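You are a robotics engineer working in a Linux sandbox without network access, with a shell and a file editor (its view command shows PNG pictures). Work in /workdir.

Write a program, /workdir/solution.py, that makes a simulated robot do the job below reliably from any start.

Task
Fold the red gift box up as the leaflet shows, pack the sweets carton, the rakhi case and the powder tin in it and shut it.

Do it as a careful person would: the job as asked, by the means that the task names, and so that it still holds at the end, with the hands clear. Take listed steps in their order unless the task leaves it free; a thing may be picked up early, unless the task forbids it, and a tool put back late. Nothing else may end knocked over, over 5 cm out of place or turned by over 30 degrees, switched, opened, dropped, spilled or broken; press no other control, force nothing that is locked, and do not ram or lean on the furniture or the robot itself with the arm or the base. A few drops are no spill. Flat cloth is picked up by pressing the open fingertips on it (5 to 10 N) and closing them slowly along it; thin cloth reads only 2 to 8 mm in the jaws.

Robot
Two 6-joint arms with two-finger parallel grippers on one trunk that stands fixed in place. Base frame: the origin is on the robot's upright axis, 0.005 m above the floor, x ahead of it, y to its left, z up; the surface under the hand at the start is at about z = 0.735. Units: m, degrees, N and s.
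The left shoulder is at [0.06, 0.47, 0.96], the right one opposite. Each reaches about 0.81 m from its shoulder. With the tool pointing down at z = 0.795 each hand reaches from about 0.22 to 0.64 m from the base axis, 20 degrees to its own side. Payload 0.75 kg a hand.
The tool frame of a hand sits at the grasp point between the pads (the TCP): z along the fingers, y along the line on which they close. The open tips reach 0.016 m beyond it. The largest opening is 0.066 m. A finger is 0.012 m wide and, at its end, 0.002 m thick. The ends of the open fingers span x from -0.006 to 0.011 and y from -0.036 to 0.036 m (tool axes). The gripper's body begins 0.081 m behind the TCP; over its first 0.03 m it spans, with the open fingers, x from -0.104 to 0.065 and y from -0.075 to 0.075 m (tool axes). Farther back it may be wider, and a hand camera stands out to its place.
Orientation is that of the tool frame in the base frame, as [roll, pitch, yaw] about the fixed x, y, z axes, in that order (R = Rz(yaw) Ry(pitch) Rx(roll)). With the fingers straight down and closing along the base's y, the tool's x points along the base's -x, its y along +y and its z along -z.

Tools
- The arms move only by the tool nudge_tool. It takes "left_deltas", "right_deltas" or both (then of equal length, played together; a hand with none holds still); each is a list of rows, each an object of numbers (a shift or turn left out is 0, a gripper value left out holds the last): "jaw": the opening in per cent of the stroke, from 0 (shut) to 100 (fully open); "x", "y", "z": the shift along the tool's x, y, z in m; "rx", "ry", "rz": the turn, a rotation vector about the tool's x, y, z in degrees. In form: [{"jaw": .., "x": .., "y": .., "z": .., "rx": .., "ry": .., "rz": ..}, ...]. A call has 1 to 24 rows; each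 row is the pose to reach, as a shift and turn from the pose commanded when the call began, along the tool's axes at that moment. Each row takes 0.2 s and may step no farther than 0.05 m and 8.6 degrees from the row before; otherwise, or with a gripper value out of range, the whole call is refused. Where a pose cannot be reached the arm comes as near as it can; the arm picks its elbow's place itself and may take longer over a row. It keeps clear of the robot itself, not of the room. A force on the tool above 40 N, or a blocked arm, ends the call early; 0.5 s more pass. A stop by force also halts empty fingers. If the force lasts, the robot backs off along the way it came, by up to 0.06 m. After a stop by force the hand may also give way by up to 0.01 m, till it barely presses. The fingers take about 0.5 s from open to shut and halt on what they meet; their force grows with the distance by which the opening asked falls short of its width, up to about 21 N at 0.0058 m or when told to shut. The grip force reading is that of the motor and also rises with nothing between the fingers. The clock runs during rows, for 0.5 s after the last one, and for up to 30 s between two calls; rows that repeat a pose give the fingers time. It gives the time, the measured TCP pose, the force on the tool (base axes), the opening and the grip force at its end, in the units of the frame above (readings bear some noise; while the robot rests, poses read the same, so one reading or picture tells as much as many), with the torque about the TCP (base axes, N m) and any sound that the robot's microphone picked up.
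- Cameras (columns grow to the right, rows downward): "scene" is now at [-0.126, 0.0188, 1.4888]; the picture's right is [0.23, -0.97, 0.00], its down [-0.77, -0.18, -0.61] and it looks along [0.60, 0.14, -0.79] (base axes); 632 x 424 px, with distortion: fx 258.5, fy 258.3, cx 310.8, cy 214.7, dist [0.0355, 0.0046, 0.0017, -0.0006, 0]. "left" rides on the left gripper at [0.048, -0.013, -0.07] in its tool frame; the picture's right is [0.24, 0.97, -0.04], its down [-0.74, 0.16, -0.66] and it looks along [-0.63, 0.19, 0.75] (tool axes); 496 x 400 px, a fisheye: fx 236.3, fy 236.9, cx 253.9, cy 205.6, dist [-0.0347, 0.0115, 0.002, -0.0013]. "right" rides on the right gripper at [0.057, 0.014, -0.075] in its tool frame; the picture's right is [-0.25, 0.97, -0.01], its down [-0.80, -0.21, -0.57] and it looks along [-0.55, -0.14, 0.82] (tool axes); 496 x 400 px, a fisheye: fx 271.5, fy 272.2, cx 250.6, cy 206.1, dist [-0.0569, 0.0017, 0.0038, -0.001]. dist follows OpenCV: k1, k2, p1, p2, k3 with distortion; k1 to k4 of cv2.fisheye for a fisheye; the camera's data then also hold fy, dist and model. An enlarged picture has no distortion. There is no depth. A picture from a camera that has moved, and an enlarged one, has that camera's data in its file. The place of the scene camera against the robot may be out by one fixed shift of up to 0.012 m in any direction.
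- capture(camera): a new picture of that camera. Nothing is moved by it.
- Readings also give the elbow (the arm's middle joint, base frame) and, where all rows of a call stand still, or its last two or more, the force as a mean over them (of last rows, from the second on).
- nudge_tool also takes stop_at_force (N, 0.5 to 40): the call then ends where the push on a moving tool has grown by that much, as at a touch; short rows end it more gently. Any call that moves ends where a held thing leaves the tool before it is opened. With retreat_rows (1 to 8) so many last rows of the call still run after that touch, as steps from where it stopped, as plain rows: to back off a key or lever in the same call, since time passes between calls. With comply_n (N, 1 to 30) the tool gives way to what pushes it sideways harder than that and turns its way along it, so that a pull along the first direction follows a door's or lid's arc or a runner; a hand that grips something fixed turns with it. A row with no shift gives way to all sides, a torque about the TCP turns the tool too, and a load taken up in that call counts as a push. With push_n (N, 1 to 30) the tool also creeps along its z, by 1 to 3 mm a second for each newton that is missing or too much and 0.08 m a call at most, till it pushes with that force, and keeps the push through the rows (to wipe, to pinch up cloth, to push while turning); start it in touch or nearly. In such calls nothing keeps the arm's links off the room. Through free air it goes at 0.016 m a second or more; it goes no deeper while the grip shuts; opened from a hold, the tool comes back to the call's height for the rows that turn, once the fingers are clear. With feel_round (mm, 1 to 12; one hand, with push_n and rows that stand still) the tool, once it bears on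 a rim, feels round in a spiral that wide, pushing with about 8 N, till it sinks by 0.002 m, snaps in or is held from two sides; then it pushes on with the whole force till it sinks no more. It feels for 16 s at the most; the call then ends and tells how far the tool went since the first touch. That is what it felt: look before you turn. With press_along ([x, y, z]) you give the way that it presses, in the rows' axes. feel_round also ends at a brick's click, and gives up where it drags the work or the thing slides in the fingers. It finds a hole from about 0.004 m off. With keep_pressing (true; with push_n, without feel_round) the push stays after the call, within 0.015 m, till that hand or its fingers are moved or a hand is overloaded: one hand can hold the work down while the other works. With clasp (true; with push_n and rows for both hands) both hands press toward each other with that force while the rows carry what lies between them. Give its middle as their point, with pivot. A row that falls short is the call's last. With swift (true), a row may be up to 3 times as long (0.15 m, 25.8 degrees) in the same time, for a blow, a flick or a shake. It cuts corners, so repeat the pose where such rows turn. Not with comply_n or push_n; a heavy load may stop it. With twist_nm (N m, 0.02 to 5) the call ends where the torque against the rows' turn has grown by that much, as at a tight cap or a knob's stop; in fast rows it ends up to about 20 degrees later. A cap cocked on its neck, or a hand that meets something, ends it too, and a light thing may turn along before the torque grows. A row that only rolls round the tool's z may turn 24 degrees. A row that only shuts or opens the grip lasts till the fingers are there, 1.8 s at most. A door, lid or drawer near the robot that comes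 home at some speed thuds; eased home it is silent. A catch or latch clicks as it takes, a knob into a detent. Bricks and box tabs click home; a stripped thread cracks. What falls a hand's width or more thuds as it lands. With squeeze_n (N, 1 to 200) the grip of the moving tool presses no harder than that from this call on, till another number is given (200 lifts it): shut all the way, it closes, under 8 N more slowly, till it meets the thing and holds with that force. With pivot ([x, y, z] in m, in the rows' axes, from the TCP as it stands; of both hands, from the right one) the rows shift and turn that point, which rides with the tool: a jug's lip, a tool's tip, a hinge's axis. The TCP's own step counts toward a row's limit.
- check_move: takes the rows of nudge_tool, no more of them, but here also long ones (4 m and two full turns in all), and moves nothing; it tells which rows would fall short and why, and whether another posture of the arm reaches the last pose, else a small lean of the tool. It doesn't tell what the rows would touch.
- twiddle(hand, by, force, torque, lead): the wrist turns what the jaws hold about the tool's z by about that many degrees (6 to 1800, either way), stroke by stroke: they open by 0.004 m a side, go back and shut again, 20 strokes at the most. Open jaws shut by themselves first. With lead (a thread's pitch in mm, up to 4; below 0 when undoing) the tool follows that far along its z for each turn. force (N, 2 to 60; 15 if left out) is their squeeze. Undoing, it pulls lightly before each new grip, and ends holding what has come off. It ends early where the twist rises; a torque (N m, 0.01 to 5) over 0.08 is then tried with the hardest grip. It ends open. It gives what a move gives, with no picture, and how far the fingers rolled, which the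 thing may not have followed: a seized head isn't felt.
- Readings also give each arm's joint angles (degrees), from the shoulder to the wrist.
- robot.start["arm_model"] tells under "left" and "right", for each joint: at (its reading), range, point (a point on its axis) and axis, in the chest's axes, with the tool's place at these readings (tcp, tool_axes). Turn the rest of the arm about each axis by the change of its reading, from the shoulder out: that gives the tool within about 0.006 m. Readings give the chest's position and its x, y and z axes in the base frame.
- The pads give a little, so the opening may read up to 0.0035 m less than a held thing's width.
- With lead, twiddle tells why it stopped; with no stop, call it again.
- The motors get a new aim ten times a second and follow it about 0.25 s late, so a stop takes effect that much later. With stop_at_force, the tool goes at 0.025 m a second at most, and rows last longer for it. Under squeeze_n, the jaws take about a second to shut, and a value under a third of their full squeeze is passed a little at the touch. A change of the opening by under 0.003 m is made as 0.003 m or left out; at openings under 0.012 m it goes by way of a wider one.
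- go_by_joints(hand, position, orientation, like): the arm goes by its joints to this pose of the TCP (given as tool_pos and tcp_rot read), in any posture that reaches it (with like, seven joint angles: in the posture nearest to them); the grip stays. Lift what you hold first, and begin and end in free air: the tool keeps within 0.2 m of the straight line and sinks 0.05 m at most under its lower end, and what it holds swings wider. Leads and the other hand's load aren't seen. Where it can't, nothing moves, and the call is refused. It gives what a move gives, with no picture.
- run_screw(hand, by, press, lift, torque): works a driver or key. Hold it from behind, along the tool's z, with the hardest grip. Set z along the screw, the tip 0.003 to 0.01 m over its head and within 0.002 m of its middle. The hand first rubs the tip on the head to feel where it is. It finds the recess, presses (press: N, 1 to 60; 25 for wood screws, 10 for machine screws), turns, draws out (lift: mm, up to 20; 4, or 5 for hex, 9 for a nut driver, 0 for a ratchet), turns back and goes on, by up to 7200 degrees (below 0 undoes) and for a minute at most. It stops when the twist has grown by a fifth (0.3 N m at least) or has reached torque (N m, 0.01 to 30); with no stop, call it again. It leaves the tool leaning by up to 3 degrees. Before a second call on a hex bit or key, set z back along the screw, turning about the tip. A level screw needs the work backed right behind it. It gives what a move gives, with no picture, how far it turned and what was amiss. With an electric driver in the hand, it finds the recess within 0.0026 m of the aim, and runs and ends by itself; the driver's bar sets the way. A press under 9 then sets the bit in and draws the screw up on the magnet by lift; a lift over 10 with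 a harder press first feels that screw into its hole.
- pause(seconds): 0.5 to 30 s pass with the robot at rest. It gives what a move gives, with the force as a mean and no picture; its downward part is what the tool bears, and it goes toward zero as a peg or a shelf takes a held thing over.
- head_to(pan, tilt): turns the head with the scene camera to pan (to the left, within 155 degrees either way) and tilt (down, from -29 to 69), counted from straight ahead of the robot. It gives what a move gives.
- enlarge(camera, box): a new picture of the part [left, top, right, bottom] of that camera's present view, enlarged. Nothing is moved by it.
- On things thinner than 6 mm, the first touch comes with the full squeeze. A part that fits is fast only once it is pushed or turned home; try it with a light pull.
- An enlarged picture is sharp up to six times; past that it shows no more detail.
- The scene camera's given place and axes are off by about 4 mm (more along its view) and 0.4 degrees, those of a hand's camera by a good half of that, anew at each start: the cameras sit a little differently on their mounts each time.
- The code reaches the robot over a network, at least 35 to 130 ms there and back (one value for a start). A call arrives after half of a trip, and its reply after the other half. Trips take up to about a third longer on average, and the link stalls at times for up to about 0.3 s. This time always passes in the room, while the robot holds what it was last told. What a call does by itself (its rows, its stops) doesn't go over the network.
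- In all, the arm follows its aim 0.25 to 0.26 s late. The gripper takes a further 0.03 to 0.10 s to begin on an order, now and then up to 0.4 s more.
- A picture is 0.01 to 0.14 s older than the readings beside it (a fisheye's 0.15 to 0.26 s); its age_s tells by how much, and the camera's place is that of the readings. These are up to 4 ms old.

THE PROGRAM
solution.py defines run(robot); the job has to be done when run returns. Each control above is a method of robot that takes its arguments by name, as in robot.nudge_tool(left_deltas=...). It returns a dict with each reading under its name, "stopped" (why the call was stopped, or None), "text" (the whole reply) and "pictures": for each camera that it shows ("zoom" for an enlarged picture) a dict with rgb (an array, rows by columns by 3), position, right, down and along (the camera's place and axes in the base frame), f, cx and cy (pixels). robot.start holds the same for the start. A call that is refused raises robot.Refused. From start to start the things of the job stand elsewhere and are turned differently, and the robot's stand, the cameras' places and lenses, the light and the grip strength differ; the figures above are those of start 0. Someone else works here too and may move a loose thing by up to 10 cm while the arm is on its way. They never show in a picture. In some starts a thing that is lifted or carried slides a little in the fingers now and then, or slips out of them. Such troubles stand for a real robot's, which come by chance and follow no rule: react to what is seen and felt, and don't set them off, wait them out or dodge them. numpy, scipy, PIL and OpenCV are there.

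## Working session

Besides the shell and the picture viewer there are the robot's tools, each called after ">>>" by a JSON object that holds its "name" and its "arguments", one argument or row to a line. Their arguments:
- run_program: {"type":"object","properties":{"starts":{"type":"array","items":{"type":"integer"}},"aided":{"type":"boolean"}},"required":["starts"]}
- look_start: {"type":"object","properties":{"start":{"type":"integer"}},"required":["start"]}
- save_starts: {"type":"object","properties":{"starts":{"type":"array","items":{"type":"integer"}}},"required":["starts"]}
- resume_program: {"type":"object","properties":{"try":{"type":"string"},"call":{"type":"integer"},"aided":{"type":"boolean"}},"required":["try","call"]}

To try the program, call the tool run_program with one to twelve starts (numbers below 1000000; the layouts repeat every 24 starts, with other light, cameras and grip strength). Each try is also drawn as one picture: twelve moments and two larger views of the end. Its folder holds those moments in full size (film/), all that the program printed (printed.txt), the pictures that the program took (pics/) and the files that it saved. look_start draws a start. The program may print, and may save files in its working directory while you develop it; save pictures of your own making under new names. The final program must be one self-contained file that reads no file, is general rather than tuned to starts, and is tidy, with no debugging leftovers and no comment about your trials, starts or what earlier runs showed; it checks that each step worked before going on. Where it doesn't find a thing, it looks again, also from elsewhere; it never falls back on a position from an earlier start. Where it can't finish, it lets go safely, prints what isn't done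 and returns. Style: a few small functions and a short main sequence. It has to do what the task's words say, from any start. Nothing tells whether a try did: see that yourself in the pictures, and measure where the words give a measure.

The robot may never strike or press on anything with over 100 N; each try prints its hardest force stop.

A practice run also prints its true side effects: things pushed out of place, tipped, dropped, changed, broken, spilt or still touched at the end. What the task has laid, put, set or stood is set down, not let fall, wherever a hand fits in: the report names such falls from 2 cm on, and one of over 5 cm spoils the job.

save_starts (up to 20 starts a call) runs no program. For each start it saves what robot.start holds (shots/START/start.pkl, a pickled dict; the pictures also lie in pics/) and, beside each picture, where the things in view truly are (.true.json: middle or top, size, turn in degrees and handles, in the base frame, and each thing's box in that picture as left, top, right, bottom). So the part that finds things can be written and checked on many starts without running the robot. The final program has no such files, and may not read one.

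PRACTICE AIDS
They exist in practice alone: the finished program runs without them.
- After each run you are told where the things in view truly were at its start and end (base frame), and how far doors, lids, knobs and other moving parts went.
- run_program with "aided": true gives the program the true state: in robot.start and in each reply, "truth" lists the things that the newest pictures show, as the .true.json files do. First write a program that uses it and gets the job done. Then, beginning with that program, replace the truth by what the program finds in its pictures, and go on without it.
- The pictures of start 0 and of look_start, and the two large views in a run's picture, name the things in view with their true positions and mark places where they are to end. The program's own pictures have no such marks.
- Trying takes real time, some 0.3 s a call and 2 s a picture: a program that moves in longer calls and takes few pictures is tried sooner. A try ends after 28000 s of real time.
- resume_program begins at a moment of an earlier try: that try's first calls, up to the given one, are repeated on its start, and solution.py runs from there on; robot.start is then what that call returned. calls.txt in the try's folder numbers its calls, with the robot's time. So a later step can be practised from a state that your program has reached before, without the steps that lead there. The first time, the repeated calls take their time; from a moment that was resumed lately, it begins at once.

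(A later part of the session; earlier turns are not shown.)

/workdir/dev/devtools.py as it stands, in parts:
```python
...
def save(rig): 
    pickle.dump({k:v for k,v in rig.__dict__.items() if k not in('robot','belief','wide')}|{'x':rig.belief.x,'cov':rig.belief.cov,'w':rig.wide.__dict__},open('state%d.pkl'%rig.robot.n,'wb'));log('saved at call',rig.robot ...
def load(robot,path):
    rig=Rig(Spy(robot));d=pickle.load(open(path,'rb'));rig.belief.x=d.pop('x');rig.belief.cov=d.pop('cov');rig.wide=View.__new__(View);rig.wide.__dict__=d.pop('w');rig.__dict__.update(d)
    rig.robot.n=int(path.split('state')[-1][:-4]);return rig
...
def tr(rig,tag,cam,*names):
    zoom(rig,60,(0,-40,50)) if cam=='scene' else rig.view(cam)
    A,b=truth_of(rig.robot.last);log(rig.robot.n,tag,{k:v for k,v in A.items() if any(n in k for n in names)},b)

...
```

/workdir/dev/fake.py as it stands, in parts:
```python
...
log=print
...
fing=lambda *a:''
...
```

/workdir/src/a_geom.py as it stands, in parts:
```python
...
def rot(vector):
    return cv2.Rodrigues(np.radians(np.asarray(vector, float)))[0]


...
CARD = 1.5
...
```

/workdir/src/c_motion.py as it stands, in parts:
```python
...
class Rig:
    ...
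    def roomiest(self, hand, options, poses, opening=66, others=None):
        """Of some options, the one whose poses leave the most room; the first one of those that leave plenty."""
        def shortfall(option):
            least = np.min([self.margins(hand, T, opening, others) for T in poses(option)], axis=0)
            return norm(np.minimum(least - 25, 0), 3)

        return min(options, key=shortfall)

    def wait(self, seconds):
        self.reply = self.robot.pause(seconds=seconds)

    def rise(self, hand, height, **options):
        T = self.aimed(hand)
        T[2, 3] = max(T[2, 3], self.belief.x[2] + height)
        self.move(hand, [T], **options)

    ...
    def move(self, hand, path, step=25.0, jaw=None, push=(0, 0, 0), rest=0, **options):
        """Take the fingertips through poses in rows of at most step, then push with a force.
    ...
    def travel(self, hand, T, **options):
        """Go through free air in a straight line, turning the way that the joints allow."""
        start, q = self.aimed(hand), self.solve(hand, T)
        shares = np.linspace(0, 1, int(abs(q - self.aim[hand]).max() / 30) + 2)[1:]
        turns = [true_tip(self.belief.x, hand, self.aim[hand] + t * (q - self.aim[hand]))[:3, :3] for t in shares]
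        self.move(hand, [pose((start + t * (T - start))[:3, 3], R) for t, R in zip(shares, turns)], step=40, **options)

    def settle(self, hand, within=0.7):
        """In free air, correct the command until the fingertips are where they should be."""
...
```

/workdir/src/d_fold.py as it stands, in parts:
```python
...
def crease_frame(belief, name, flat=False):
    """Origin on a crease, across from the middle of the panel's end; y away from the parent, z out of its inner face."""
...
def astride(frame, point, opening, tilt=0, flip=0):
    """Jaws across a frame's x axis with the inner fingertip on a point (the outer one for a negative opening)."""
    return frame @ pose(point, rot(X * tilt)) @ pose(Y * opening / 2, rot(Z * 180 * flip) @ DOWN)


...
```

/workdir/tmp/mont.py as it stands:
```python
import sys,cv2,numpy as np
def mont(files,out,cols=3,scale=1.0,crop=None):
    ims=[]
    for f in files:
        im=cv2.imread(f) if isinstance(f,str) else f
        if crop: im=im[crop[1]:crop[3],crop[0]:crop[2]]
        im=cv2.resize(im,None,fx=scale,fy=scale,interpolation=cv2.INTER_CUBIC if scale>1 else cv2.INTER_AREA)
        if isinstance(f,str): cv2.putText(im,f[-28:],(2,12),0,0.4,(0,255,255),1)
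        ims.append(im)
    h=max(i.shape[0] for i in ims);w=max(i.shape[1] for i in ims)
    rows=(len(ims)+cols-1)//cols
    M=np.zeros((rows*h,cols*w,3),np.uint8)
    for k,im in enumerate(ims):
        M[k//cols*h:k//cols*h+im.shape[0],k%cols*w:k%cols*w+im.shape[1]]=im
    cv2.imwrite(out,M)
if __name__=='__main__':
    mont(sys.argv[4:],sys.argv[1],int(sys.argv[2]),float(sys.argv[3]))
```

View /workdir/start0/pics/000_scene.png

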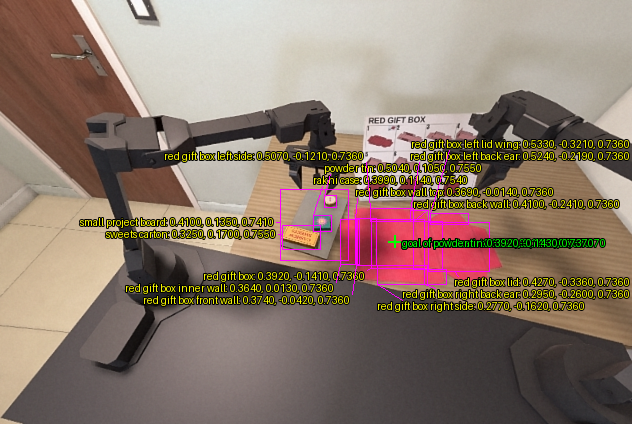

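```bash
cd /workdir && python3 -c "
import json,glob
d=json.load(open(glob.glob('shots/0/pics/*scene*.true.json')[0]))
for t in d['things']: print({k:v for k,v in t.items() if k!='box'})
" | cut -c1-330; cat > dev/e3.py <<'EOF'
def run(robot):
    rig=load(robot,'/workdir/runs/031_start0/state268.pkl');h='right';B=rig.belief.box;N=('front','rim','inner','side');down=-16*Z
    def pin(t,w,z=0,way=None): return astride(B,(12,8,CARD+z),w,t,flip if way is None else way)
    flip=rig.roomiest(h,(0,1),lambda way:[pin(t,50,0,way) for t in(20,35,50)]);log(flip)
    rig.rise(h,90);rig.travel(h,pin(30,0,90),jaw=0,squeeze_n=200);rig.move(h,[pin(30,0,12)]);rig.settle(h);rig.move(h,[pin(30,0)],step=4,push=down)
    h='left'
    def at(y,z,w=20,lean=45): return astride(B,(-12,y,z),-w,-lean,0)
    rig.travel(h,at(200,90),jaw=20);rig.move(h,[at(200,9)]);rig.settle(h,1.5)
    for p in((170,9),(135,12),(110,25),(93,42),(82,51)):
        rig.move(h,[at(*p)],step=9);tr(rig,p,'left',*N)
    rig.settle(h,1.5);rig.move(h,[at(77,50)],step=3);tr(rig,'up','left',*N);log(fing(rig,h));save(rig)
    rig.move(h,[at(77,32)],step=3,rest=1);tr(rig,'caged','left',*N);log(fing(rig,h));save(rig)
    h='right'
    for t,w in((42,20),(48,48),(35,50),(28,57),(26,66)):
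        rig.move(h,[pin(t,w)],step=4,jaw=[w],push=down,rest=1);tr(rig,(t,w),'left',*N);log(fing(rig,h))
    save(rig);rig.wait(6);tr(rig,'held','scene',*N)
    rig.move(h,[pin(30,20)],step=4,jaw=[20],push=down);rig.move('left',[at(77,60,40),at(150,100,40)],jaw=40);tr(rig,'end','scene',*N);save(rig)
EOF
./mk dev/e3.py; python3 dev/fake.py
```

```text
{'name': 'red gift box', 'centre': [0.392, -0.141, 0.736], 'size': [0.182, 0.149, 0.002], 'yaw': -170.0, 'tilt': 0, 'foot_top_z': [0.735, 0.737]}
{'name': 'sweets carton', 'centre': [0.325, 0.17, 0.755], 'size': [0.114, 0.054, 0.02], 'yaw': 86.0, 'tilt': 1, 'foot_top_z': [0.744, 0.766]}
{'name': 'red gift box inside', 'top': [0.392, -0.143, 0.737], 'size': [0.156, 0.116], 'yaw': -170.0}
{'name': 'rakhi case', 'centre': [0.399, 0.114, 0.754], 'size': [0.056, 0.056, 0.017], 'yaw': 105.0, 'tilt': 1, 'foot_top_z': [0.745, 0.764]}
{'name': 'powder tin', 'centre': [0.504, 0.105, 0.755], 'size': [0.046, 0.046, 0.018], 'yaw': 9.0, 'tilt': 1, 'foot_top_z': [0.745, 0.764]}
{'name': 'small project board', 'centre': [0.41, 0.135, 0.741], 'size': [0.162, 0.267, 0.01], 'yaw': 84.0, 'tilt': 1, 'foot_top_z': [0.735, 0.746]}
{'name': 'red gift box back wall', 'centre': [0.41, -0.241, 0.736], 'moves': 'turns', 'axis': [-0.98, -0.18, 0.0], 'pivot': [0.405, -0.215, 0.736], 'now': 0.0, 'shut_open': [90.0, 0.0]}
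{'name': 'red gift box inner wall', 'centre': [0.364, 0.013, 0.736], 'handles': [[0.361, 0.031, 0.736]], 'moves': 'turns', 'axis': [0.98, 0.18, 0.0], 'pivot': [0.369, -0.012, 0.736], 'now': -0.0, 'shut_open': [90.0, 0.0]}
{'name': 'red gift box lid', 'centre': [0.427, -0.336, 0.736], 'moves': 'turns', 'axis': [-0.98, -0.18, 0.0], 'pivot': [0.414, -0.266, 0.736], 'now': -0.0, 'shut_open': [90.0, 0.0]}
{'name': 'red gift box wall top', 'centre': [0.369, -0.014, 0.736], 'moves': 'turns', 'axis': [0.98, 0.18, 0.0], 'pivot': [0.37, -0.017, 0.736], 'now': -0.1, 'shut_open': [90.0, 0.0]}
{'name': 'red gift box left back ear', 'centre': [0.524, -0.219, 0.736], 'handles': [[0.518, -0.242, 0.736]], 'moves': 'turns', 'axis': [-0.98, -0.18, 0.0], 'pivot': [0.52, -0.192, 0.736], 'now': 0.0, 'shut_open': [90.0, 0.0]}
{'name': 'red gift box right back ear', 'centre': [0.295, -0.26, 0.736], 'handles': [[0.302, -0.281, 0.736]], 'moves': 'turns', 'axis': [-0.98, -0.18, 0.0], 'pivot': [0.289, -0.233, 0.736], 'now': 0.0, 'shut_open': [90.0, 0.0]}
{'name': 'red gift box front wall', 'centre': [0.374, -0.042, 0.736], 'moves': 'turns', 'axis': [0.98, 0.18, 0.0], 'pivot': [0.379, -0.068, 0.736], 'now': 0.0, 'shut_open': [90.0, 0.0]}
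{'name': 'red gift box left side', 'centre': [0.507, -0.121, 0.736], 'moves': 'turns', 'axis': [0.18, -0.98, 0.0], 'pivot': [0.481, -0.125, 0.736], 'now': 0.1, 'shut_open': [90.0, 0.0]}
{'name': 'red gift box left lid wing', 'centre': [0.533, -0.321, 0.736], 'handles': [[0.552, -0.33, 0.736]], 'moves': 'turns', 'axis': [0.18, -0.98, 0.0], 'pivot': [0.513, -0.321, 0.736], 'now': 0.0, 'shut_open': [90.0, 0.0]}
{'name': 'red gift box right side', 'centre': [0.277, -0.162, 0.736], 'moves': 'turns', 'axis': [-0.18, 0.98, 0.0], 'pivot': [0.302, -0.157, 0.736], 'now': -0.0, 'shut_open': [90.0, 0.0]}
0
  tight left -6 table line ['<module>25', 'run813'] [-12.  192.9  16.1] [-46.7  45.3  93.2 -81.   27.8  23.2]
  tight left -6 table line ['<module>25', 'run815'] [-12.  162.9  16.1] [-49.1  48.3  86.5 -75.4  27.   14.9]
  tight left -6 table line ['<module>25', 'run815'] [-12.  127.9  19.1] [-51.7  51.9  77.8 -66.8  26.8   3.2]
  tight left -1 table line ['<module>25', 'run815'] [-12.  102.9  32.1] [-53.3  53.6  71.  -58.3  28.   -7.6]


  tight right -5 table line ['<module>25', 'run820'] [12.  15.4  8.2] [ 21.5  36.  115.6  77.6  38.3 -48.2]

  tight right -6 table line ['<module>25', 'run820'] [12.  24.1 19.3] [ 20.4  36.6 116.   83.8  43.2 -54.2]

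  tight right 1 table line ['<module>25', 'run820'] [12.  28.5 15.8] [ 26.3  33.4 113.   64.9  33.4 -31.4]


  tight right -2 arm line ['<module>25', 'run820'] [12.  37.7 16. ] [ 31.2  32.8 108.8  44.7  31.1  -8.1]

time 36.39999999999999
```

>>> {"name": "resume_program", "arguments": {
  "try": "031_start0",
  "call": 268,
  "aided": true
}}

```text
start 0: the program ran to its end; ended at 486 s after 42 calls; force stops 0; side effects: gift is still touched; picture: runs/035_start0/film.png
truly, at the start (base frame, m): red gift box middle [0.392, -0.141, 0.736], turned -170.0 degrees; sweets carton middle [0.325, 0.17, 0.755], turned 86.0 degrees; red gift box inside top [0.392, -0.143, 0.737], turned -170.0 degrees; rakhi case middle [0.399, 0.114, 0.754], turned 105.0 degrees; powder tin middle [0.504, 0.105, 0.755], turned 9.0 degrees; small project board middle [0.41, 0.135, 0.741], turned 84.0 degrees; red gift box back wall middle [0.41, -0.241, 0.736], turned to 0.0 degrees (shut 90.0, open 0.0); red gift box inner wall middle [0.364, 0.013, 0.736], turned to -0.0 degrees (shut 90.0, open 0.0); red gift box lid middle [0.427, -0.336, 0.736], turned to -0.0 degrees (shut 90.0, open 0.0); red gift box wall top middle [0.369, -0.014, 0.736], turned to -0.1 degrees (shut 90.0, open 0.0); red gift box left back ear middle [0.524, -0.219, 0.736], turned to 0.0 degrees (shut 90.0, open 0.0); red gift box right back ear middle [0.295, -0.26, 0.736], turned to 0.0 degrees (shut 90.0, open 0.0); red gift box front wall middle [0.374, -0.042, 0.736], turned to 0.0 degrees (shut 90.0, open 0.0); red gift box left side middle [0.507, -0.121, 0.736], turned to 0.1 degrees (shut 90.0, open 0.0); red gift box left lid wing middle [0.533, -0.321, 0.736], turned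 to 0.0 degrees (shut 90.0, open 0.0); red gift box right side middle [0.277, -0.162, 0.736], turned to -0.0 degrees (shut 90.0, open 0.0)
truly, at the end (base frame, m): red gift box middle [0.387, -0.201, 0.736], turned -179.0 degrees; sweets carton middle [0.323, 0.169, 0.754], turned 84.0 degrees; red gift box inside top [0.387, -0.202, 0.737], turned -179.0 degrees; rakhi case middle [0.401, 0.064, 0.753], turned 104.0 degrees; powder tin middle [0.5, 0.103, 0.753], turned 8.0 degrees; red gift box left side middle [0.482, -0.199, 0.762], turned to 81.5 degrees (shut 90.0, open 0.0); red gift box left front ear middle [0.452, -0.124, 0.766], turned to 83.4 degrees (shut 90.0, open 0.0); red gift box front wall middle [0.385, -0.1, 0.736], turned to 0.0 degrees (shut 90.0, open 0.0); red gift box right front ear middle [0.322, -0.127, 0.764], turned to 82.7 degrees (shut 90.0, open 0.0); red gift box inner wall middle [0.384, -0.059, 0.759], turned to 64.4 degrees (shut 90.0, open 0.0); red gift box right side middle [0.294, -0.203, 0.762], turned to 85.6 degrees (shut 90.0, open 0.0); red gift box back wall middle [0.389, -0.302, 0.736], turned to 0.0 degrees (shut 90.0, open 0.0); red gift box wall top middle [0.385, -0.072, 0.736], turned to 0.0 degrees (shut 90.0, open 0.0); red gift box left back ear middle [0.485, -0.299, 0.761], turned to -1.2 degrees (shut 90.0, open 0.0); red gift box right back ear middle [0.296, -0.303, 0.762], turned to -0.5 degrees (shut 90.0, open 0.0); red gift box lid middle [0.391, -0.399, 0.736], turned to -0.0 degrees (shut 90.0, open 0.0)
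truly, parts that move: red gift box back wall turns from 90 (shut) to 0 (open) degrees: 0 at the start, 0 to 0 on the way, 0 at the end; red gift box inner wall turns from 90 (shut) to 0 (open) degrees: -0 at the start, -0 to 122 on the way, 64.4 at the end; red gift box lid turns from 90 (shut) to 0 (open) degrees: -0 at the start, -0.1 to -0 on the way, -0 at the end; red gift box wall top turns from 90 (shut) to 0 (open) degrees: -0.1 at the start, -0.1 to 11 on the way, 0 at the end; red gift box left back ear turns from 90 (shut) to 0 (open) degrees: 0 at the start, -1.2 to 0 on the way, -1.2 at the end; red gift box right back ear turns from 90 (shut) to 0 (open) degrees: 0 at the start, -0.5 to 0 on the way, -0.5 at the end; red gift box front wall turns from 90 (shut) to 0 (open) degrees: 0 at the start, 0 to 7.9 on the way, 0 at the end; red gift box left side turns from 90 (shut) to 0 (open) degrees: 0.1 at the start, 0.1 to 81.6 on the way, 81.5 at the end
```

```bash
cd /workdir && ./lg
```

```text
0
282 (170, 9) {inner 50.5, rim 3.1, front 0.1, fs 81.6, ffe 83.5, ns 85.6, nfe 82.8} ([0.389, -0.205, 0.736], 1.0, 0)
284 (135, 12) {inner 88.9, rim 11.0, front 7.9, fs 81.6, ffe 83.5, nfe 82.8, ns 85.6} ([0.389, -0.205, 0.736], 1.0, 0)
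286 (110, 25) {inner 120.7, rim 9.8, front 7.8, ffe 83.5, fs 81.6, nfe 82.7, ns 85.6} ([0.389, -0.205, 0.736], 1.0, 0)
288 (93, 42) {inner 122.0, front 7.2, rim 8.8, nfe 82.7, ffe 83.5, fs 81.6, ns 85.6} ([0.389, -0.205, 0.736], 1.0, 0)
290 (82, 51) {front -0.0, nfe 82.7, inner 64.9, rim 0.0, fs 81.6, ffe 83.5, ns 85.6} ([0.389, -0.205, 0.736], 1.0, 0)
293 up {nfe 82.7, front -0.0, inner 64.6, fs 81.6, ffe 83.5, rim 0.0, ns 85.6} ([0.389, -0.206, 0.736], 1.0, 0)
[-9.6 77.5 49.2] [-9.6 63.5 63.3] w19.9 F0.0 [-11 13 4]
saved at call 293
295 caged {front -0.0, nfe 82.7, inner 64.6, rim 0.0, ffe 83.5, fs 81.6, ns 85.6} ([0.389, -0.206, 0.736], 1.0, 0)
[-10.6 77.1 31.5] [-10.6 63. 45.6] w19.9 F0.1 [-9 11 5]
saved at call 295
297 (42, 20) {front 0.0, nfe 82.7, inner 64.6, rim 0.0, ffe 83.4, fs 81.6, ns 85.6} ([0.389, -0.206, 0.736], 1.0, 0)
[11.5 20.2 15. ] [11.4 6.7 2.8] w18.2 F0.1 [ 2 1 17]
299 (48, 48) {front 0.0, nfe 82.7, inner 64.6, rim 0.0, ffe 83.4, fs 81.6, ns 85.6} ([0.389, -0.206, 0.736], 1.0, 0)
[11.4 37.1 36.5] [11.2 6.4 2.5] w45.8 F0.0 [ 0 -1 18]
301 (35, 50) {front 0.0, nfe 82.7, inner 64.6, rim 0.0, ffe 83.4, fs 81.6, ns 85.6} ([0.389, -0.206, 0.736], 1.0, 0)
[12.1 46.6 30.3] [11.4 6.8 2.4] w48.6 F0.0 [-5 -5 13]
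303 (28, 57) {front 0.0, nfe 82.7, inner 64.6, rim 0.0, ffe 83.4, fs 81.6, ns 85.6} ([0.389, -0.206, 0.736], 1.0, 0)
[11.6 56.2 28.5] [11.2 7.1 2.4] w55.6 F0.0 [-3 -2 9]
305 (26, 66) {front 0.0, nfe 82.7, inner 64.6, ffe 83.4, rim 0.0, fs 81.6, ns 85.6} ([0.389, -0.206, 0.736], 1.0, 0)
[10.9 65.5 31. ] [11. 6.8 2.7] w65.1 F0.0 [-2 -2 7]
saved at call 305
307 held {front 0.0, nfe 82.7, inner 64.6, ffe 83.4, rim 0.0, fs 81.6, ns 85.6} ([0.389, -0.206, 0.736], 1.0, 0)
310 end {fs 81.5, ffe 83.4, front 0.0, nfe 82.7, inner 64.4, ns 85.6, rim 0.0} ([0.387, -0.201, 0.736], 1.0, 0)
saved at call 310
```

```bash
cd /workdir
cat > dev/e3.py <<'EOF'
def run(robot):
    rig=load(robot,'/workdir/runs/031_start0/state268.pkl');h='right';B=rig.belief.box;N=('front','rim','inner','side')
    def wall(z,way=None): return astride(crease_frame(rig.belief,'far side'),(25,0,z),0,0,flip if way is None else way)
    flip=rig.roomiest(h,(0,1),lambda way:[wall(25,way)]);log(flip,(inv(B)@wall(25))[:3,3])
    rig.rise(h,90);rig.travel(h,wall(90),jaw=40,squeeze_n=200);rig.move(h,[wall(25)],step=15);rig.settle(h);rig.move(h,[wall(25)],jaw=0)
    h='left'
    def at(y,z,w=66,lean=40): return astride(B,(-50,y,z),-w,-lean,0)
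    rig.travel(h,at(190,90),jaw=66);rig.move(h,[at(190,13)]);rig.settle(h,1.5)
    for p in((150,12),(135,14),(120,20),(95,35),(80,42)):
        rig.move(h,[at(*p)],step=9);tr(rig,p,'left',*N)
    rig.wait(6);log(fing(rig,h))
    rig.move(h,[at(110,42),at(125,75),at(190,75)],step=15);rig.move(h,[at(160,34,30)],jaw=30);tr(rig,'out','scene',*N);save(rig)
    for p in((130,34),(110,40),(90,44),(78,45),(78,38),(78,30),(77,22)):
        rig.move(h,[at(*p,30)],step=7);tr(rig,p,'left',*N);log(fing(rig,h))
    save(rig)
    h='right'
    rig.move(h,[wall(25)],jaw=40);rig.rise(h,90);tr(rig,'free','scene',*N);save(rig)
EOF
./mk dev/e3.py; python3 dev/fake.py
```

```text
0 [ 91.  -25.   25.8]








time 36.999999999999986
```

>>> {"name": "resume_program", "arguments": {
  "try": "031_start0",
  "call": 268,
  "aided": true
}}

```text
start 0: the program ran to its end; ended at 483 s after 41 calls; force stops 0; side effects: gift roll is still touched; gift inner is still touched; picture: runs/036_start0/film.png
truly, at the start (base frame, m): red gift box middle [0.392, -0.141, 0.736], turned -170.0 degrees; sweets carton middle [0.325, 0.17, 0.755], turned 86.0 degrees; red gift box inside top [0.392, -0.143, 0.737], turned -170.0 degrees; rakhi case middle [0.399, 0.114, 0.754], turned 105.0 degrees; powder tin middle [0.504, 0.105, 0.755], turned 9.0 degrees; small project board middle [0.41, 0.135, 0.741], turned 84.0 degrees; red gift box back wall middle [0.41, -0.241, 0.736], turned to 0.0 degrees (shut 90.0, open 0.0); red gift box inner wall middle [0.364, 0.013, 0.736], turned to -0.0 degrees (shut 90.0, open 0.0); red gift box lid middle [0.427, -0.336, 0.736], turned to -0.0 degrees (shut 90.0, open 0.0); red gift box wall top middle [0.369, -0.014, 0.736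], turned to -0.1 degrees (shut 90.0, open 0.0); red gift box left back ear middle [0.524, -0.219, 0.736], turned to 0.0 degrees (shut 90.0, open 0.0); red gift box right back ear middle [0.295, -0.26, 0.736], turned to 0.0 degrees (shut 90.0, open 0.0); red gift box front wall middle [0.374, -0.042, 0.736], turned to 0.0 degrees (shut 90.0, open 0.0); red gift box left side middle [0.507, -0.121, 0.736], turned to 0.1 degrees (shut 90.0, open 0.0); red gift box left lid wing middle [0.533, -0.321, 0.736], turned to 0.0 degrees (shut 90.0, open 0.0); red gift box right side middle [0.277, -0.162, 0.736], turned to -0.0 degrees (shut 90.0, open 0.0)
truly, at the end (base frame, m): red gift box middle [0.393, -0.222, 0.736], turned -175.0 degrees; sweets carton middle [0.323, 0.169, 0.754], turned 84.0 degrees; red gift box inside top [0.393, -0.223, 0.737], turned -175.0 degrees; rakhi case middle [0.395, 0.112, 0.753], turned 103.0 degrees; red gift box inner wall middle [0.386, -0.139, 0.818], turned to 3.7 degrees (shut 90.0, open 0.0); red gift box wall top middle [0.386, -0.143, 0.79], turned to -7.8 degrees (shut 90.0, open 0.0); red gift box right front ear middle [0.322, -0.155, 0.765], turned to 88.9 degrees (shut 90.0, open 0.0); red gift box front wall middle [0.386, -0.146, 0.762], turned to 85.4 degrees (shut 90.0, open 0.0); red gift box left side middle [0.487, -0.214, 0.762], turned to 83.1 degrees (shut 90.0, open 0.0); red gift box right side middle [0.299, -0.23, 0.762], turned to 82.9 degrees (shut 90.0, open 0.0); red gift box left back ear middle [0.496, -0.314, 0.761], turned to -1.2 degrees (shut 90.0, open 0.0); red gift box left front ear middle [0.451, -0.144, 0.765], turned to 88.9 degrees (shut 90.0, open 0.0); red gift box back wall middle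 [0.402, -0.323, 0.736], turned to -0.1 degrees (shut 90.0, open 0.0); red gift box right back ear middle [0.308, -0.33, 0.761], turned to -0.5 degrees (shut 90.0, open 0.0); gift box leaflet middle [0.689, -0.181, 0.868], turned -75.0 degrees; red gift box left lid wing middle [0.518, -0.413, 0.736], turned to 0.5 degrees (shut 90.0, open 0.0)
truly, parts that move: red gift box back wall turns from 90 (shut) to 0 (open) degrees: 0 at the start, -0.4 to 0.3 on the way, -0.1 at the end; red gift box inner wall turns from 90 (shut) to 0 (open) degrees: -0 at the start, -0 to 61.4 on the way, 3.7 at the end; red gift box lid turns from 90 (shut) to 0 (open) degrees: -0 at the start, -0 to 0.1 on the way, 0 at the end; red gift box wall top turns from 90 (shut) to 0 (open) degrees: -0.1 at the start, -7.8 to 7.6 on the way, -7.8 at the end; red gift box left back ear turns from 90 (shut) to 0 (open) degrees: 0 at the start, -1.2 to 0 on the way, -1.2 at the end; red gift box right back ear turns from 90 (shut) to 0 (open) degrees: 0 at the start, -0.5 to 0 on the way, -0.5 at the end; red gift box front wall turns from 90 (shut) to 0 (open) degrees: 0 at the start, 0 to 85.5 on the way, 85.4 at the end; red gift box left side turns from 90 (shut) to 0 (open) degrees: 0.1 at the start, 0.1 to 90.2 on the way, 83.1 at the end
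```

```bash
cd /workdir && ./lg
```

```text
0 [ 91. -25. 25.8]
280 (150, 12) {fs 89.3, inner 41.0, nfe 82.8, rim 1.3, front -0.0, ffe 83.5, ns 85.3} ([0.388, -0.205, 0.736], 1.0, 0)
282 (135, 14) {fs 89.4, inner 44.8, nfe 82.8, rim 2.1, front 3.6, ffe 83.5, ns 85.3} ([0.389, -0.209, 0.736], 2.0, 0)
284 (120, 20) {fs 89.8, inner 46.1, nfe 82.8, rim 2.8, front 9.4, ffe 83.5, ns 85.3} ([0.391, -0.217, 0.736], 4.0, 0)
286 (95, 35) {fs 89.2, inner 61.4, nfe 82.8, rim 7.6, front 25.9, ffe 84.1, ns 85.3} ([0.394, -0.23, 0.736], 7.0, 0)
288 (80, 42) {fs 90.1, inner 42.0, rim 2.5, nfe 82.9, front 45.8, ffe 87.7, ns 85.1} ([0.392, -0.232, 0.736], 11.0, 0)
[-51.4 80.6 40.9] [-51.1 29.5 82.8] w66.1 F1.0 [-10 17 3]
292 out {fs 89.6, inner 40.4, rim 1.1, front 22.1, nfe 82.9, ffe 84.2, ns 85.0} ([0.389, -0.208, 0.736], 2.0, 0)
saved at call 292
294 (130, 34) {fs 89.5, inner 40.5, rim 1.1, nfe 82.9, front 23.4, ffe 84.2, ns 85.0} ([0.389, -0.208, 0.736], 2.0, 0)
[-49.6 128.9 33. ] [-49.6 106. 52. ] w29.7 F0.3 [-5 8 4]
296 (110, 40) {fs 89.3, inner 41.0, rim 1.3, nfe 82.9, front 38.2, ffe 86.2, ns 85.0} ([0.391, -0.214, 0.736], 3.0, 0)
[-48. 110.4 39. ] [-47.8 87.2 58.2] w30.1 F0.3 [-8 14 5]
298 (90, 44) {fs 89.9, inner 35.5, rim 0.7, nfe 83.6, front 52.0, ffe 87.9, ns 84.4} ([0.393, -0.221, 0.736], 5.0, 0)
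[-48.1 90.5 44.9] [-47.9 67.3 64.1] w30.1 F0.9 [-9 17 7]
300 (78, 45) {fs 90.0, inner 21.6, rim -3.7, nfe 86.2, front 69.3, ffe 88.8, ns 83.2} ([0.393, -0.222, 0.736], 5.0, 0)
[-46.8 75.4 52.8] [-46.6 52.7 72.1] w29.7 F0.5 [-9 16 8]
302 (78, 38) {fs 90.1, inner 16.6, rim -6.1, nfe 87.2, front 75.1, ffe 89.0, ns 83.0} ([0.393, -0.222, 0.736], 5.0, 0)
[-46.1 70.3 54.7] [-46. 48.2 74.1] w29.4 F0.0 [-7 14 13]
304 (78, 30) {fs 90.2, inner 10.8, rim -7.5, nfe 88.0, front 80.1, ffe 89.2, ns 82.9} ([0.393, -0.222, 0.736], 5.0, 0)
[-45.9 65.1 55.6] [-45.8 44.2 74.7] w28.3 F0.0 [-6 12 18]
306 (77, 22) {fs 90.2, inner 3.9, rim -7.8, nfe 88.9, front 85.5, ffe 89.4, ns 82.9} ([0.393, -0.222, 0.736], 5.0, 0)
[-45.4 60.3 56.2] [-45.5 39.8 75.4] w28.0 F0.0 [-7 11 19]
saved at call 306
309 free {inner 3.7, rim -7.8, nfe 88.9, front 85.4, fs 83.1, ns 82.9, ffe 88.9} ([0.393, -0.222, 0.736], 5.0, 0)
saved at call 309
```

```bash
cd /workdir && ls runs/036_start0/pics | grep png | tr '\n' ' '; python3 tmp/mont.py tmp/m.png 4 0.8 $(ls runs/036_start0/pics/*.png | tail -14 | head -12)
```

```text
316_right.png 328_left.png 330_left.png 332_left.png 334_left.png 336_left.png 341_zoom.png 343_left.png 345_left.png 347_left.png 349_left.png 351_left.png 353_left.png 355_left.png 358_zoom.png 
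```

View /workdir/tmp/m.png

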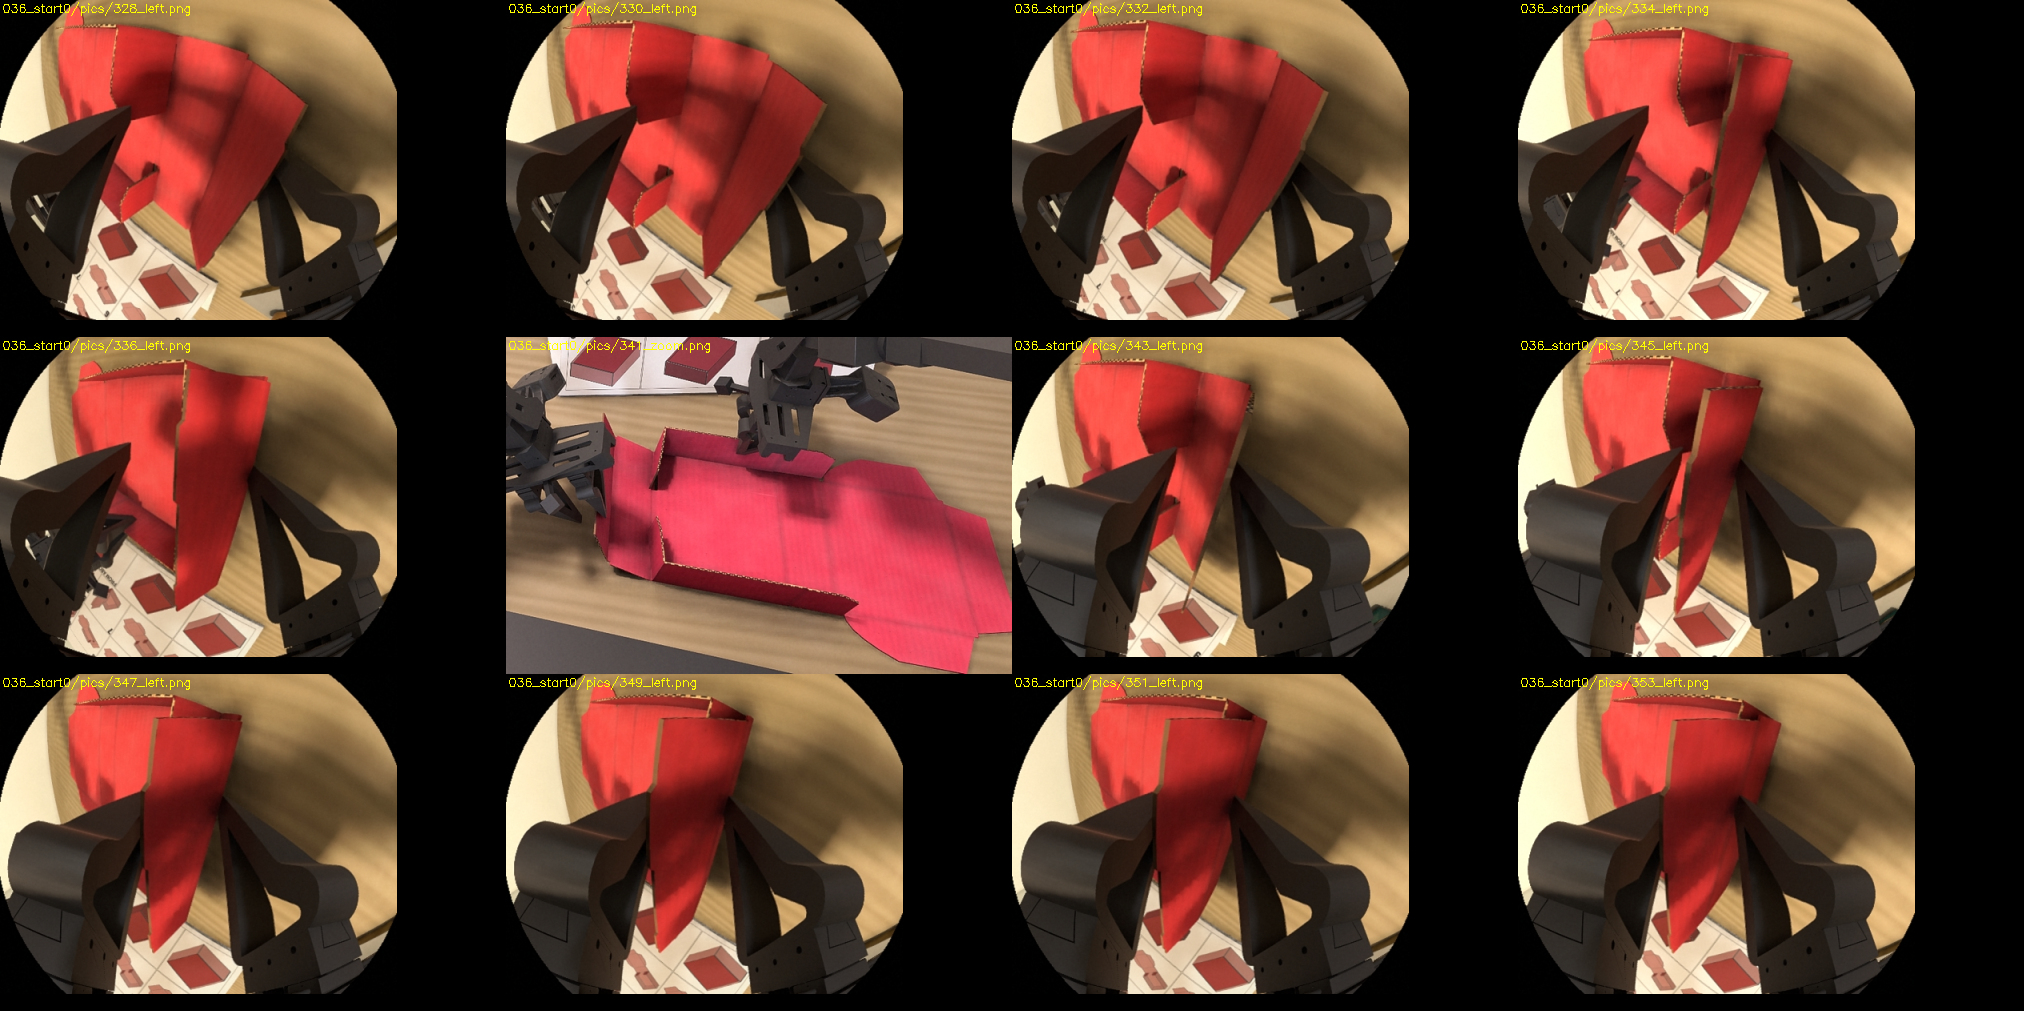

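```bash
cd /workdir
cat > dev/e3.py <<'EOF'
def run(robot):
    rig=load(robot,'/workdir/runs/031_start0/state268.pkl');h='right';B=rig.belief.box;N=('front','rim','inner','side')
    def pin(z,way=None): return astride(B,(-35,-105,z),66,0,flip if way is None else way)
    flip=rig.roomiest(h,(0,1),lambda way:[pin(2,way)]);log(flip)
    rig.rise(h,90);rig.travel(h,pin(90),jaw=66,squeeze_n=200);rig.move(h,[pin(10)]);rig.move(h,[pin(CARD)],step=4,push=-20*Z)
    h='left'
    def at(y,z,w=66,lean=40): return astride(B,(-50,y,z),-w,-lean,0)
    rig.travel(h,at(190,90),jaw=66);rig.move(h,[at(190,13)]);rig.settle(h,1.5)
    for p in((150,12),(135,14),(120,17),(108,22),(95,33),(80,42)):
        rig.move(h,[at(*p)],step=9);tr(rig,p,'left',*N);log(fing(rig,h))
    rig.wait(6)
    rig.move(h,[at(110,42),at(125,75),at(190,75)],step=15);rig.move(h,[at(170,34,30)],jaw=30);tr(rig,'out','scene',*N);save(rig)
    for p in((130,34),(110,40),(90,44),(78,45),(78,38),(78,30),(77,22)):
        rig.move(h,[at(*p,30)],step=7);tr(rig,p,'left',*N);log(fing(rig,h))
    save(rig)
    h='right'
    rig.rise(h,90);tr(rig,'free','scene',*N);save(rig)
EOF
./mk dev/e3.py; python3 dev/fake.py | grep .
```

```text
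0
time 35.99999999999999
```

>>> {"name": "resume_program", "arguments": {
  "try": "031_start0",
  "call": 268,
  "aided": true
}}

```text
start 0: the program ran to its end; ended at 479 s after 39 calls; force stops 0; side effects: gift right front ear is still touched; picture: runs/037_start0/film.png
truly, at the start (base frame, m): red gift box middle [0.392, -0.141, 0.736], turned -170.0 degrees; sweets carton middle [0.325, 0.17, 0.755], turned 86.0 degrees; red gift box inside top [0.392, -0.143, 0.737], turned -170.0 degrees; rakhi case middle [0.399, 0.114, 0.754], turned 105.0 degrees; powder tin middle [0.504, 0.105, 0.755], turned 9.0 degrees; small project board middle [0.41, 0.135, 0.741], turned 84.0 degrees; red gift box back wall middle [0.41, -0.241, 0.736], turned to 0.0 degrees (shut 90.0, open 0.0); red gift box inner wall middle [0.364, 0.013, 0.736], turned to -0.0 degrees (shut 90.0, open 0.0); red gift box lid middle [0.427, -0.336, 0.736], turned to -0.0 degrees (shut 90.0, open 0.0); red gift box wall top middle [0.369, -0.014, 0.736], turned to -0.1 degrees (shut 90.0, open 0.0); red gift box left back ear middle [0.524, -0.219, 0.736], turned to 0.0 degrees (shut 90.0, open 0.0); red gift box right back ear middle [0.295, -0.26, 0.736], turned to 0.0 degrees (shut 90.0, open 0.0); red gift box front wall middle [0.374, -0.042, 0.736], turned to 0.0 degrees (shut 90.0, open 0.0); red gift box left side middle [0.507, -0.121, 0.736], turned to 0.1 degrees (shut 90.0, open 0.0); red gift box left lid wing middle [0.533, -0.321, 0.736], turned to 0.0 degrees (shut 90.0, open 0.0); red gift box right side middle [0.277, -0.162, 0.736], turned to -0.0 degrees (shut 90.0, open 0.0)
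truly, at the end (base frame, m): red gift box middle [0.389, -0.206, 0.736], turned -179.0 degrees; sweets carton middle [0.323, 0.169, 0.754], turned 84.0 degrees; red gift box inside top [0.389, -0.208, 0.737], turned -179.0 degrees; rakhi case middle [0.395, 0.112, 0.753], turned 103.0 degrees; powder tin middle [0.5, 0.103, 0.753], turned 8.0 degrees; red gift box right front ear middle [0.325, -0.132, 0.764], turned to 83.9 degrees (shut 90.0, open 0.0); red gift box front wall middle [0.388, -0.106, 0.736], turned to 0.0 degrees (shut 90.0, open 0.0); red gift box inner wall middle [0.388, -0.066, 0.76], turned to 69.2 degrees (shut 90.0, open 0.0); red gift box wall top middle [0.388, -0.077, 0.736], turned to 0.2 degrees (shut 90.0, open 0.0); red gift box right side middle [0.296, -0.207, 0.762], turned to 85.6 degrees (shut 90.0, open 0.0); red gift box right back ear middle [0.297, -0.307, 0.762], turned to -0.5 degrees (shut 90.0, open 0.0); red gift box left front ear middle [0.455, -0.13, 0.766], turned to 83.5 degrees (shut 90.0, open 0.0); red gift box back wall middle [0.391, -0.307, 0.736], turned to 0.0 degrees (shut 90.0, open 0.0); red gift box left back ear middle [0.486, -0.305, 0.761], turned to -1.2 degrees (shut 90.0, open 0.0); red gift box left side middle [0.484, -0.205, 0.762], turned to 81.6 degrees (shut 90.0, open 0.0); red gift box lid middle [0.392, -0.404, 0.736], turned to -0.0 degrees (shut 90.0, open 0.0)
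truly, parts that move: red gift box back wall turns from 90 (shut) to 0 (open) degrees: 0 at the start, 0 to 0 on the way, 0 at the end; red gift box inner wall turns from 90 (shut) to 0 (open) degrees: -0 at the start, -0 to 129.7 on the way, 69.2 at the end; red gift box lid turns from 90 (shut) to 0 (open) degrees: -0 at the start, -0 to -0 on the way, -0 at the end; red gift box wall top turns from 90 (shut) to 0 (open) degrees: -0.1 at the start, -0.1 to 10.7 on the way, 0.2 at the end; red gift box left back ear turns from 90 (shut) to 0 (open) degrees: 0 at the start, -1.2 to 0 on the way, -1.2 at the end; red gift box right back ear turns from 90 (shut) to 0 (open) degrees: 0 at the start, -0.5 to 0 on the way, -0.5 at the end; red gift box front wall turns from 90 (shut) to 0 (open) degrees: 0 at the start, 0 to 7 on the way, 0 at the end; red gift box left side turns from 90 (shut) to 0 (open) degrees: 0.1 at the start, 0.1 to 81.6 on the way, 81.6 at the end
```

```bash
cd /workdir && ./lg
```

```text
0
277 (150, 12) {inner 41.0, nfe 82.8, rim 1.3, front 0.0, ns 85.6, ffe 83.5, fs 81.6} ([0.389, -0.205, 0.736], 1.0, 0)
[-49.2 150. 11.9] [-49. 99.7 54.3] w65.8 F0.0 [-7 10 4]
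279 (135, 14) {inner 48.4, nfe 82.8, rim 3.1, front 3.0, ns 85.6, ffe 83.5, fs 81.6} ([0.389, -0.205, 0.736], 1.0, 0)
[-46.4 139.1 11.6] [-46.1 88.3 54. ] w66.1 F0.7 [-8 13 4]
281 (120, 17) {inner 80.4, nfe 82.8, rim 10.7, front 1.5, ns 85.6, ffe 83.5, fs 81.6} ([0.39, -0.205, 0.736], 1.0, 0)
[-43.5 131.6 9.1] [-42. 80.1 50.6] w66.1 F0.8 [-12 23 6]
283 (108, 22) {nfe 83.2, inner 127.6, front 2.7, rim 8.7, ns 85.6, ffe 83.5, fs 81.6} ([0.39, -0.206, 0.736], 1.0, 0)
[-41.1 113.4 20.3] [-40.2 62.5 62.5] w66.1 F0.4 [-8 13 3]
285 (95, 33) {nfe 83.2, inner 129.7, front 4.8, rim 8.5, ns 85.6, ffe 83.5, fs 81.6} ([0.39, -0.206, 0.736], 1.0, 0)
[-43.3 97.9 32. ] [-42.8 47.4 74.2] w65.8 F0.3 [-9 15 3]
287 (80, 42) {nfe 83.2, ns 85.6, front 0.1, inner 70.3, rim 0.1, ffe 83.5, fs 81.6} ([0.39, -0.206, 0.736], 1.0, 0)
[-48.5 79.7 41.3] [-48.1 29.2 83.4] w65.8 F0.0 [-9 14 3]
291 out {inner 68.8, rim 0.1, ns 85.6, nfe 83.2, front 0.1, fs 81.6, ffe 83.5} ([0.39, -0.206, 0.736], 1.0, 0)
saved at call 291
293 (130, 34) {inner 88.0, nfe 83.2, rim 2.6, front 0.0, ns 85.6, ffe 83.5, fs 81.6} ([0.39, -0.206, 0.736], 1.0, 0)
[-47.9 131.8 34.9] [-47.8 109. 54. ] w29.7 F0.1 [-7 12 3]
295 (110, 40) {nfe 83.2, inner 109.1, rim 5.5, front 5.3, ns 85.6, ffe 83.5, fs 81.6} ([0.39, -0.206, 0.736], 1.0, 0)
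[-45.6 112.9 39.2] [-45.4 90.1 58.3] w29.7 F0.3 [-8 13 4]
297 (90, 44) {nfe 83.2, inner 123.6, front 6.8, rim 7.5, ns 85.6, ffe 83.5, fs 81.6} ([0.39, -0.206, 0.736], 1.0, 0)
[-45.4 92.5 43.7] [-45.3 69.7 62.7] w29.7 F0.1 [-8 12 3]
299 (78, 45) {nfe 83.2, front -0.0, inner 69.5, ns 85.6, rim 0.2, ffe 83.5, fs 81.6} ([0.39, -0.206, 0.736], 1.0, 0)
[-49.1 78.8 44.4] [-48.9 56.1 63.6] w29.7 F0.0 [-8 13 4]
301 (78, 38) {nfe 83.6, front -0.0, inner 69.2, rim 0.2, ns 85.6, ffe 83.5, fs 81.6} ([0.39, -0.206, 0.736], 1.0, 0)
[-48.4 78.2 39.9] [-48.3 55.5 59.1] w29.7 F0.0 [-5 8 4]
303 (78, 30) {nfe 83.3, front -0.0, inner 69.2, rim 0.2, ns 85.6, ffe 83.5, fs 81.6} ([0.39, -0.206, 0.736], 1.0, 0)
[-48.5 78.5 31. ] [-48.4 55.8 50.1] w29.7 F0.2 [-7 12 5]
305 (77, 22) {nfe 84.1, front -0.0, inner 69.2, rim 0.2, ns 85.6, ffe 83.5, fs 81.6} ([0.39, -0.206, 0.736], 1.0, 0)
[-48.2 77.8 21.1] [-48. 55.1 40.2] w29.7 F0.1 [-8 13 5]
saved at call 305
307 free {nfe 83.9, front 0.0, inner 69.2, rim 0.2, ns 85.6, ffe 83.5, fs 81.6} ([0.389, -0.206, 0.736], 1.0, 0)
saved at call 307
```

```bash
cd /workdir
cat > dev/e3.py <<'EOF'
def run(robot):
    rig=load(robot,'/workdir/runs/031_start0/state268.pkl');h='right';B=rig.belief.box;N=('front','rim','inner','side')
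    def pin(z,way=None): return astride(B,(-35,-105,z),66,0,flip if way is None else way)
    flip=rig.roomiest(h,(0,1),lambda way:[pin(2,way)]);log(flip)
    rig.rise(h,90);rig.travel(h,pin(90),jaw=66,squeeze_n=200);rig.move(h,[pin(10)]);rig.move(h,[pin(CARD)],step=4,push=-20*Z)
    h='left';L=40
    def pt(f,t,r,off=0): return np.array([-50,74.5,.75])+rot(X*f)@Y*57+rot(X*t)@[0,r,-off]
    def low(p,w): return astride(B,p,-w,-L,0)
    def up(p,w): return astride(B,p,w,-L,0)
    a=42
    def scoop(t,off=0): return pt(0,t,51,off)-23*rot(X*(90-L))@Y
    rig.travel(h,low(scoop(a,4)+[0,40,60],40),jaw=40);rig.move(h,[low(scoop(a,4)+[0,25,15],40)]);rig.settle(h,1.5)
    rig.move(h,[low(scoop(a,4),40),low(scoop(50,1),40),low(scoop(50,0),0)],step=6,jaw=[40,40,0],squeeze_n=12,rest=2);tr(rig,'grip','left',*N);log(fing(rig,h))
    for f0 in (0,35):
        rig.move(h,[low(pt(f,50,28),0) for f in np.linspace(f0,f0+35,6)[1:]],step=9);tr(rig,f0+35,'left',*N);log(fing(rig,h))
    rig.wait(5)
    rig.move(h,[low(pt(45,50,28),0)],step=9);rig.move(h,[low(pt(45,50,28),0)],jaw=50);rig.move(h,[low(pt(45,50,80),0),up([-50,190,50],30)],jaw=[50,30]);tr(rig,'out','scene',*N);save(rig)
    rig.move(h,[up([-50,150,50],30)],step=9)
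    for f,t,r in((55,75,30),(72,100,40),(83,130,42),(85,160,38),(86,180,34),(87,200,30),(87,220,27),(87,235,25)):
        p=pt(f,t,r,1);w=30 if t<130 else (77.5-p[1])/np.cos(np.radians(L));w=max(w,30) if t<200 else w
        rig.move(h,[up(p,w)],step=7,jaw=[w]);tr(rig,(f,t,r),'left',*N);log(fing(rig,h))
    save(rig)
    h='right'
    rig.rise(h,90);tr(rig,'free','scene',*N);save(rig)
EOF
./mk dev/e3.py; python3 dev/fake.py | grep .
```

```text
0
time 39.99999999999998
```

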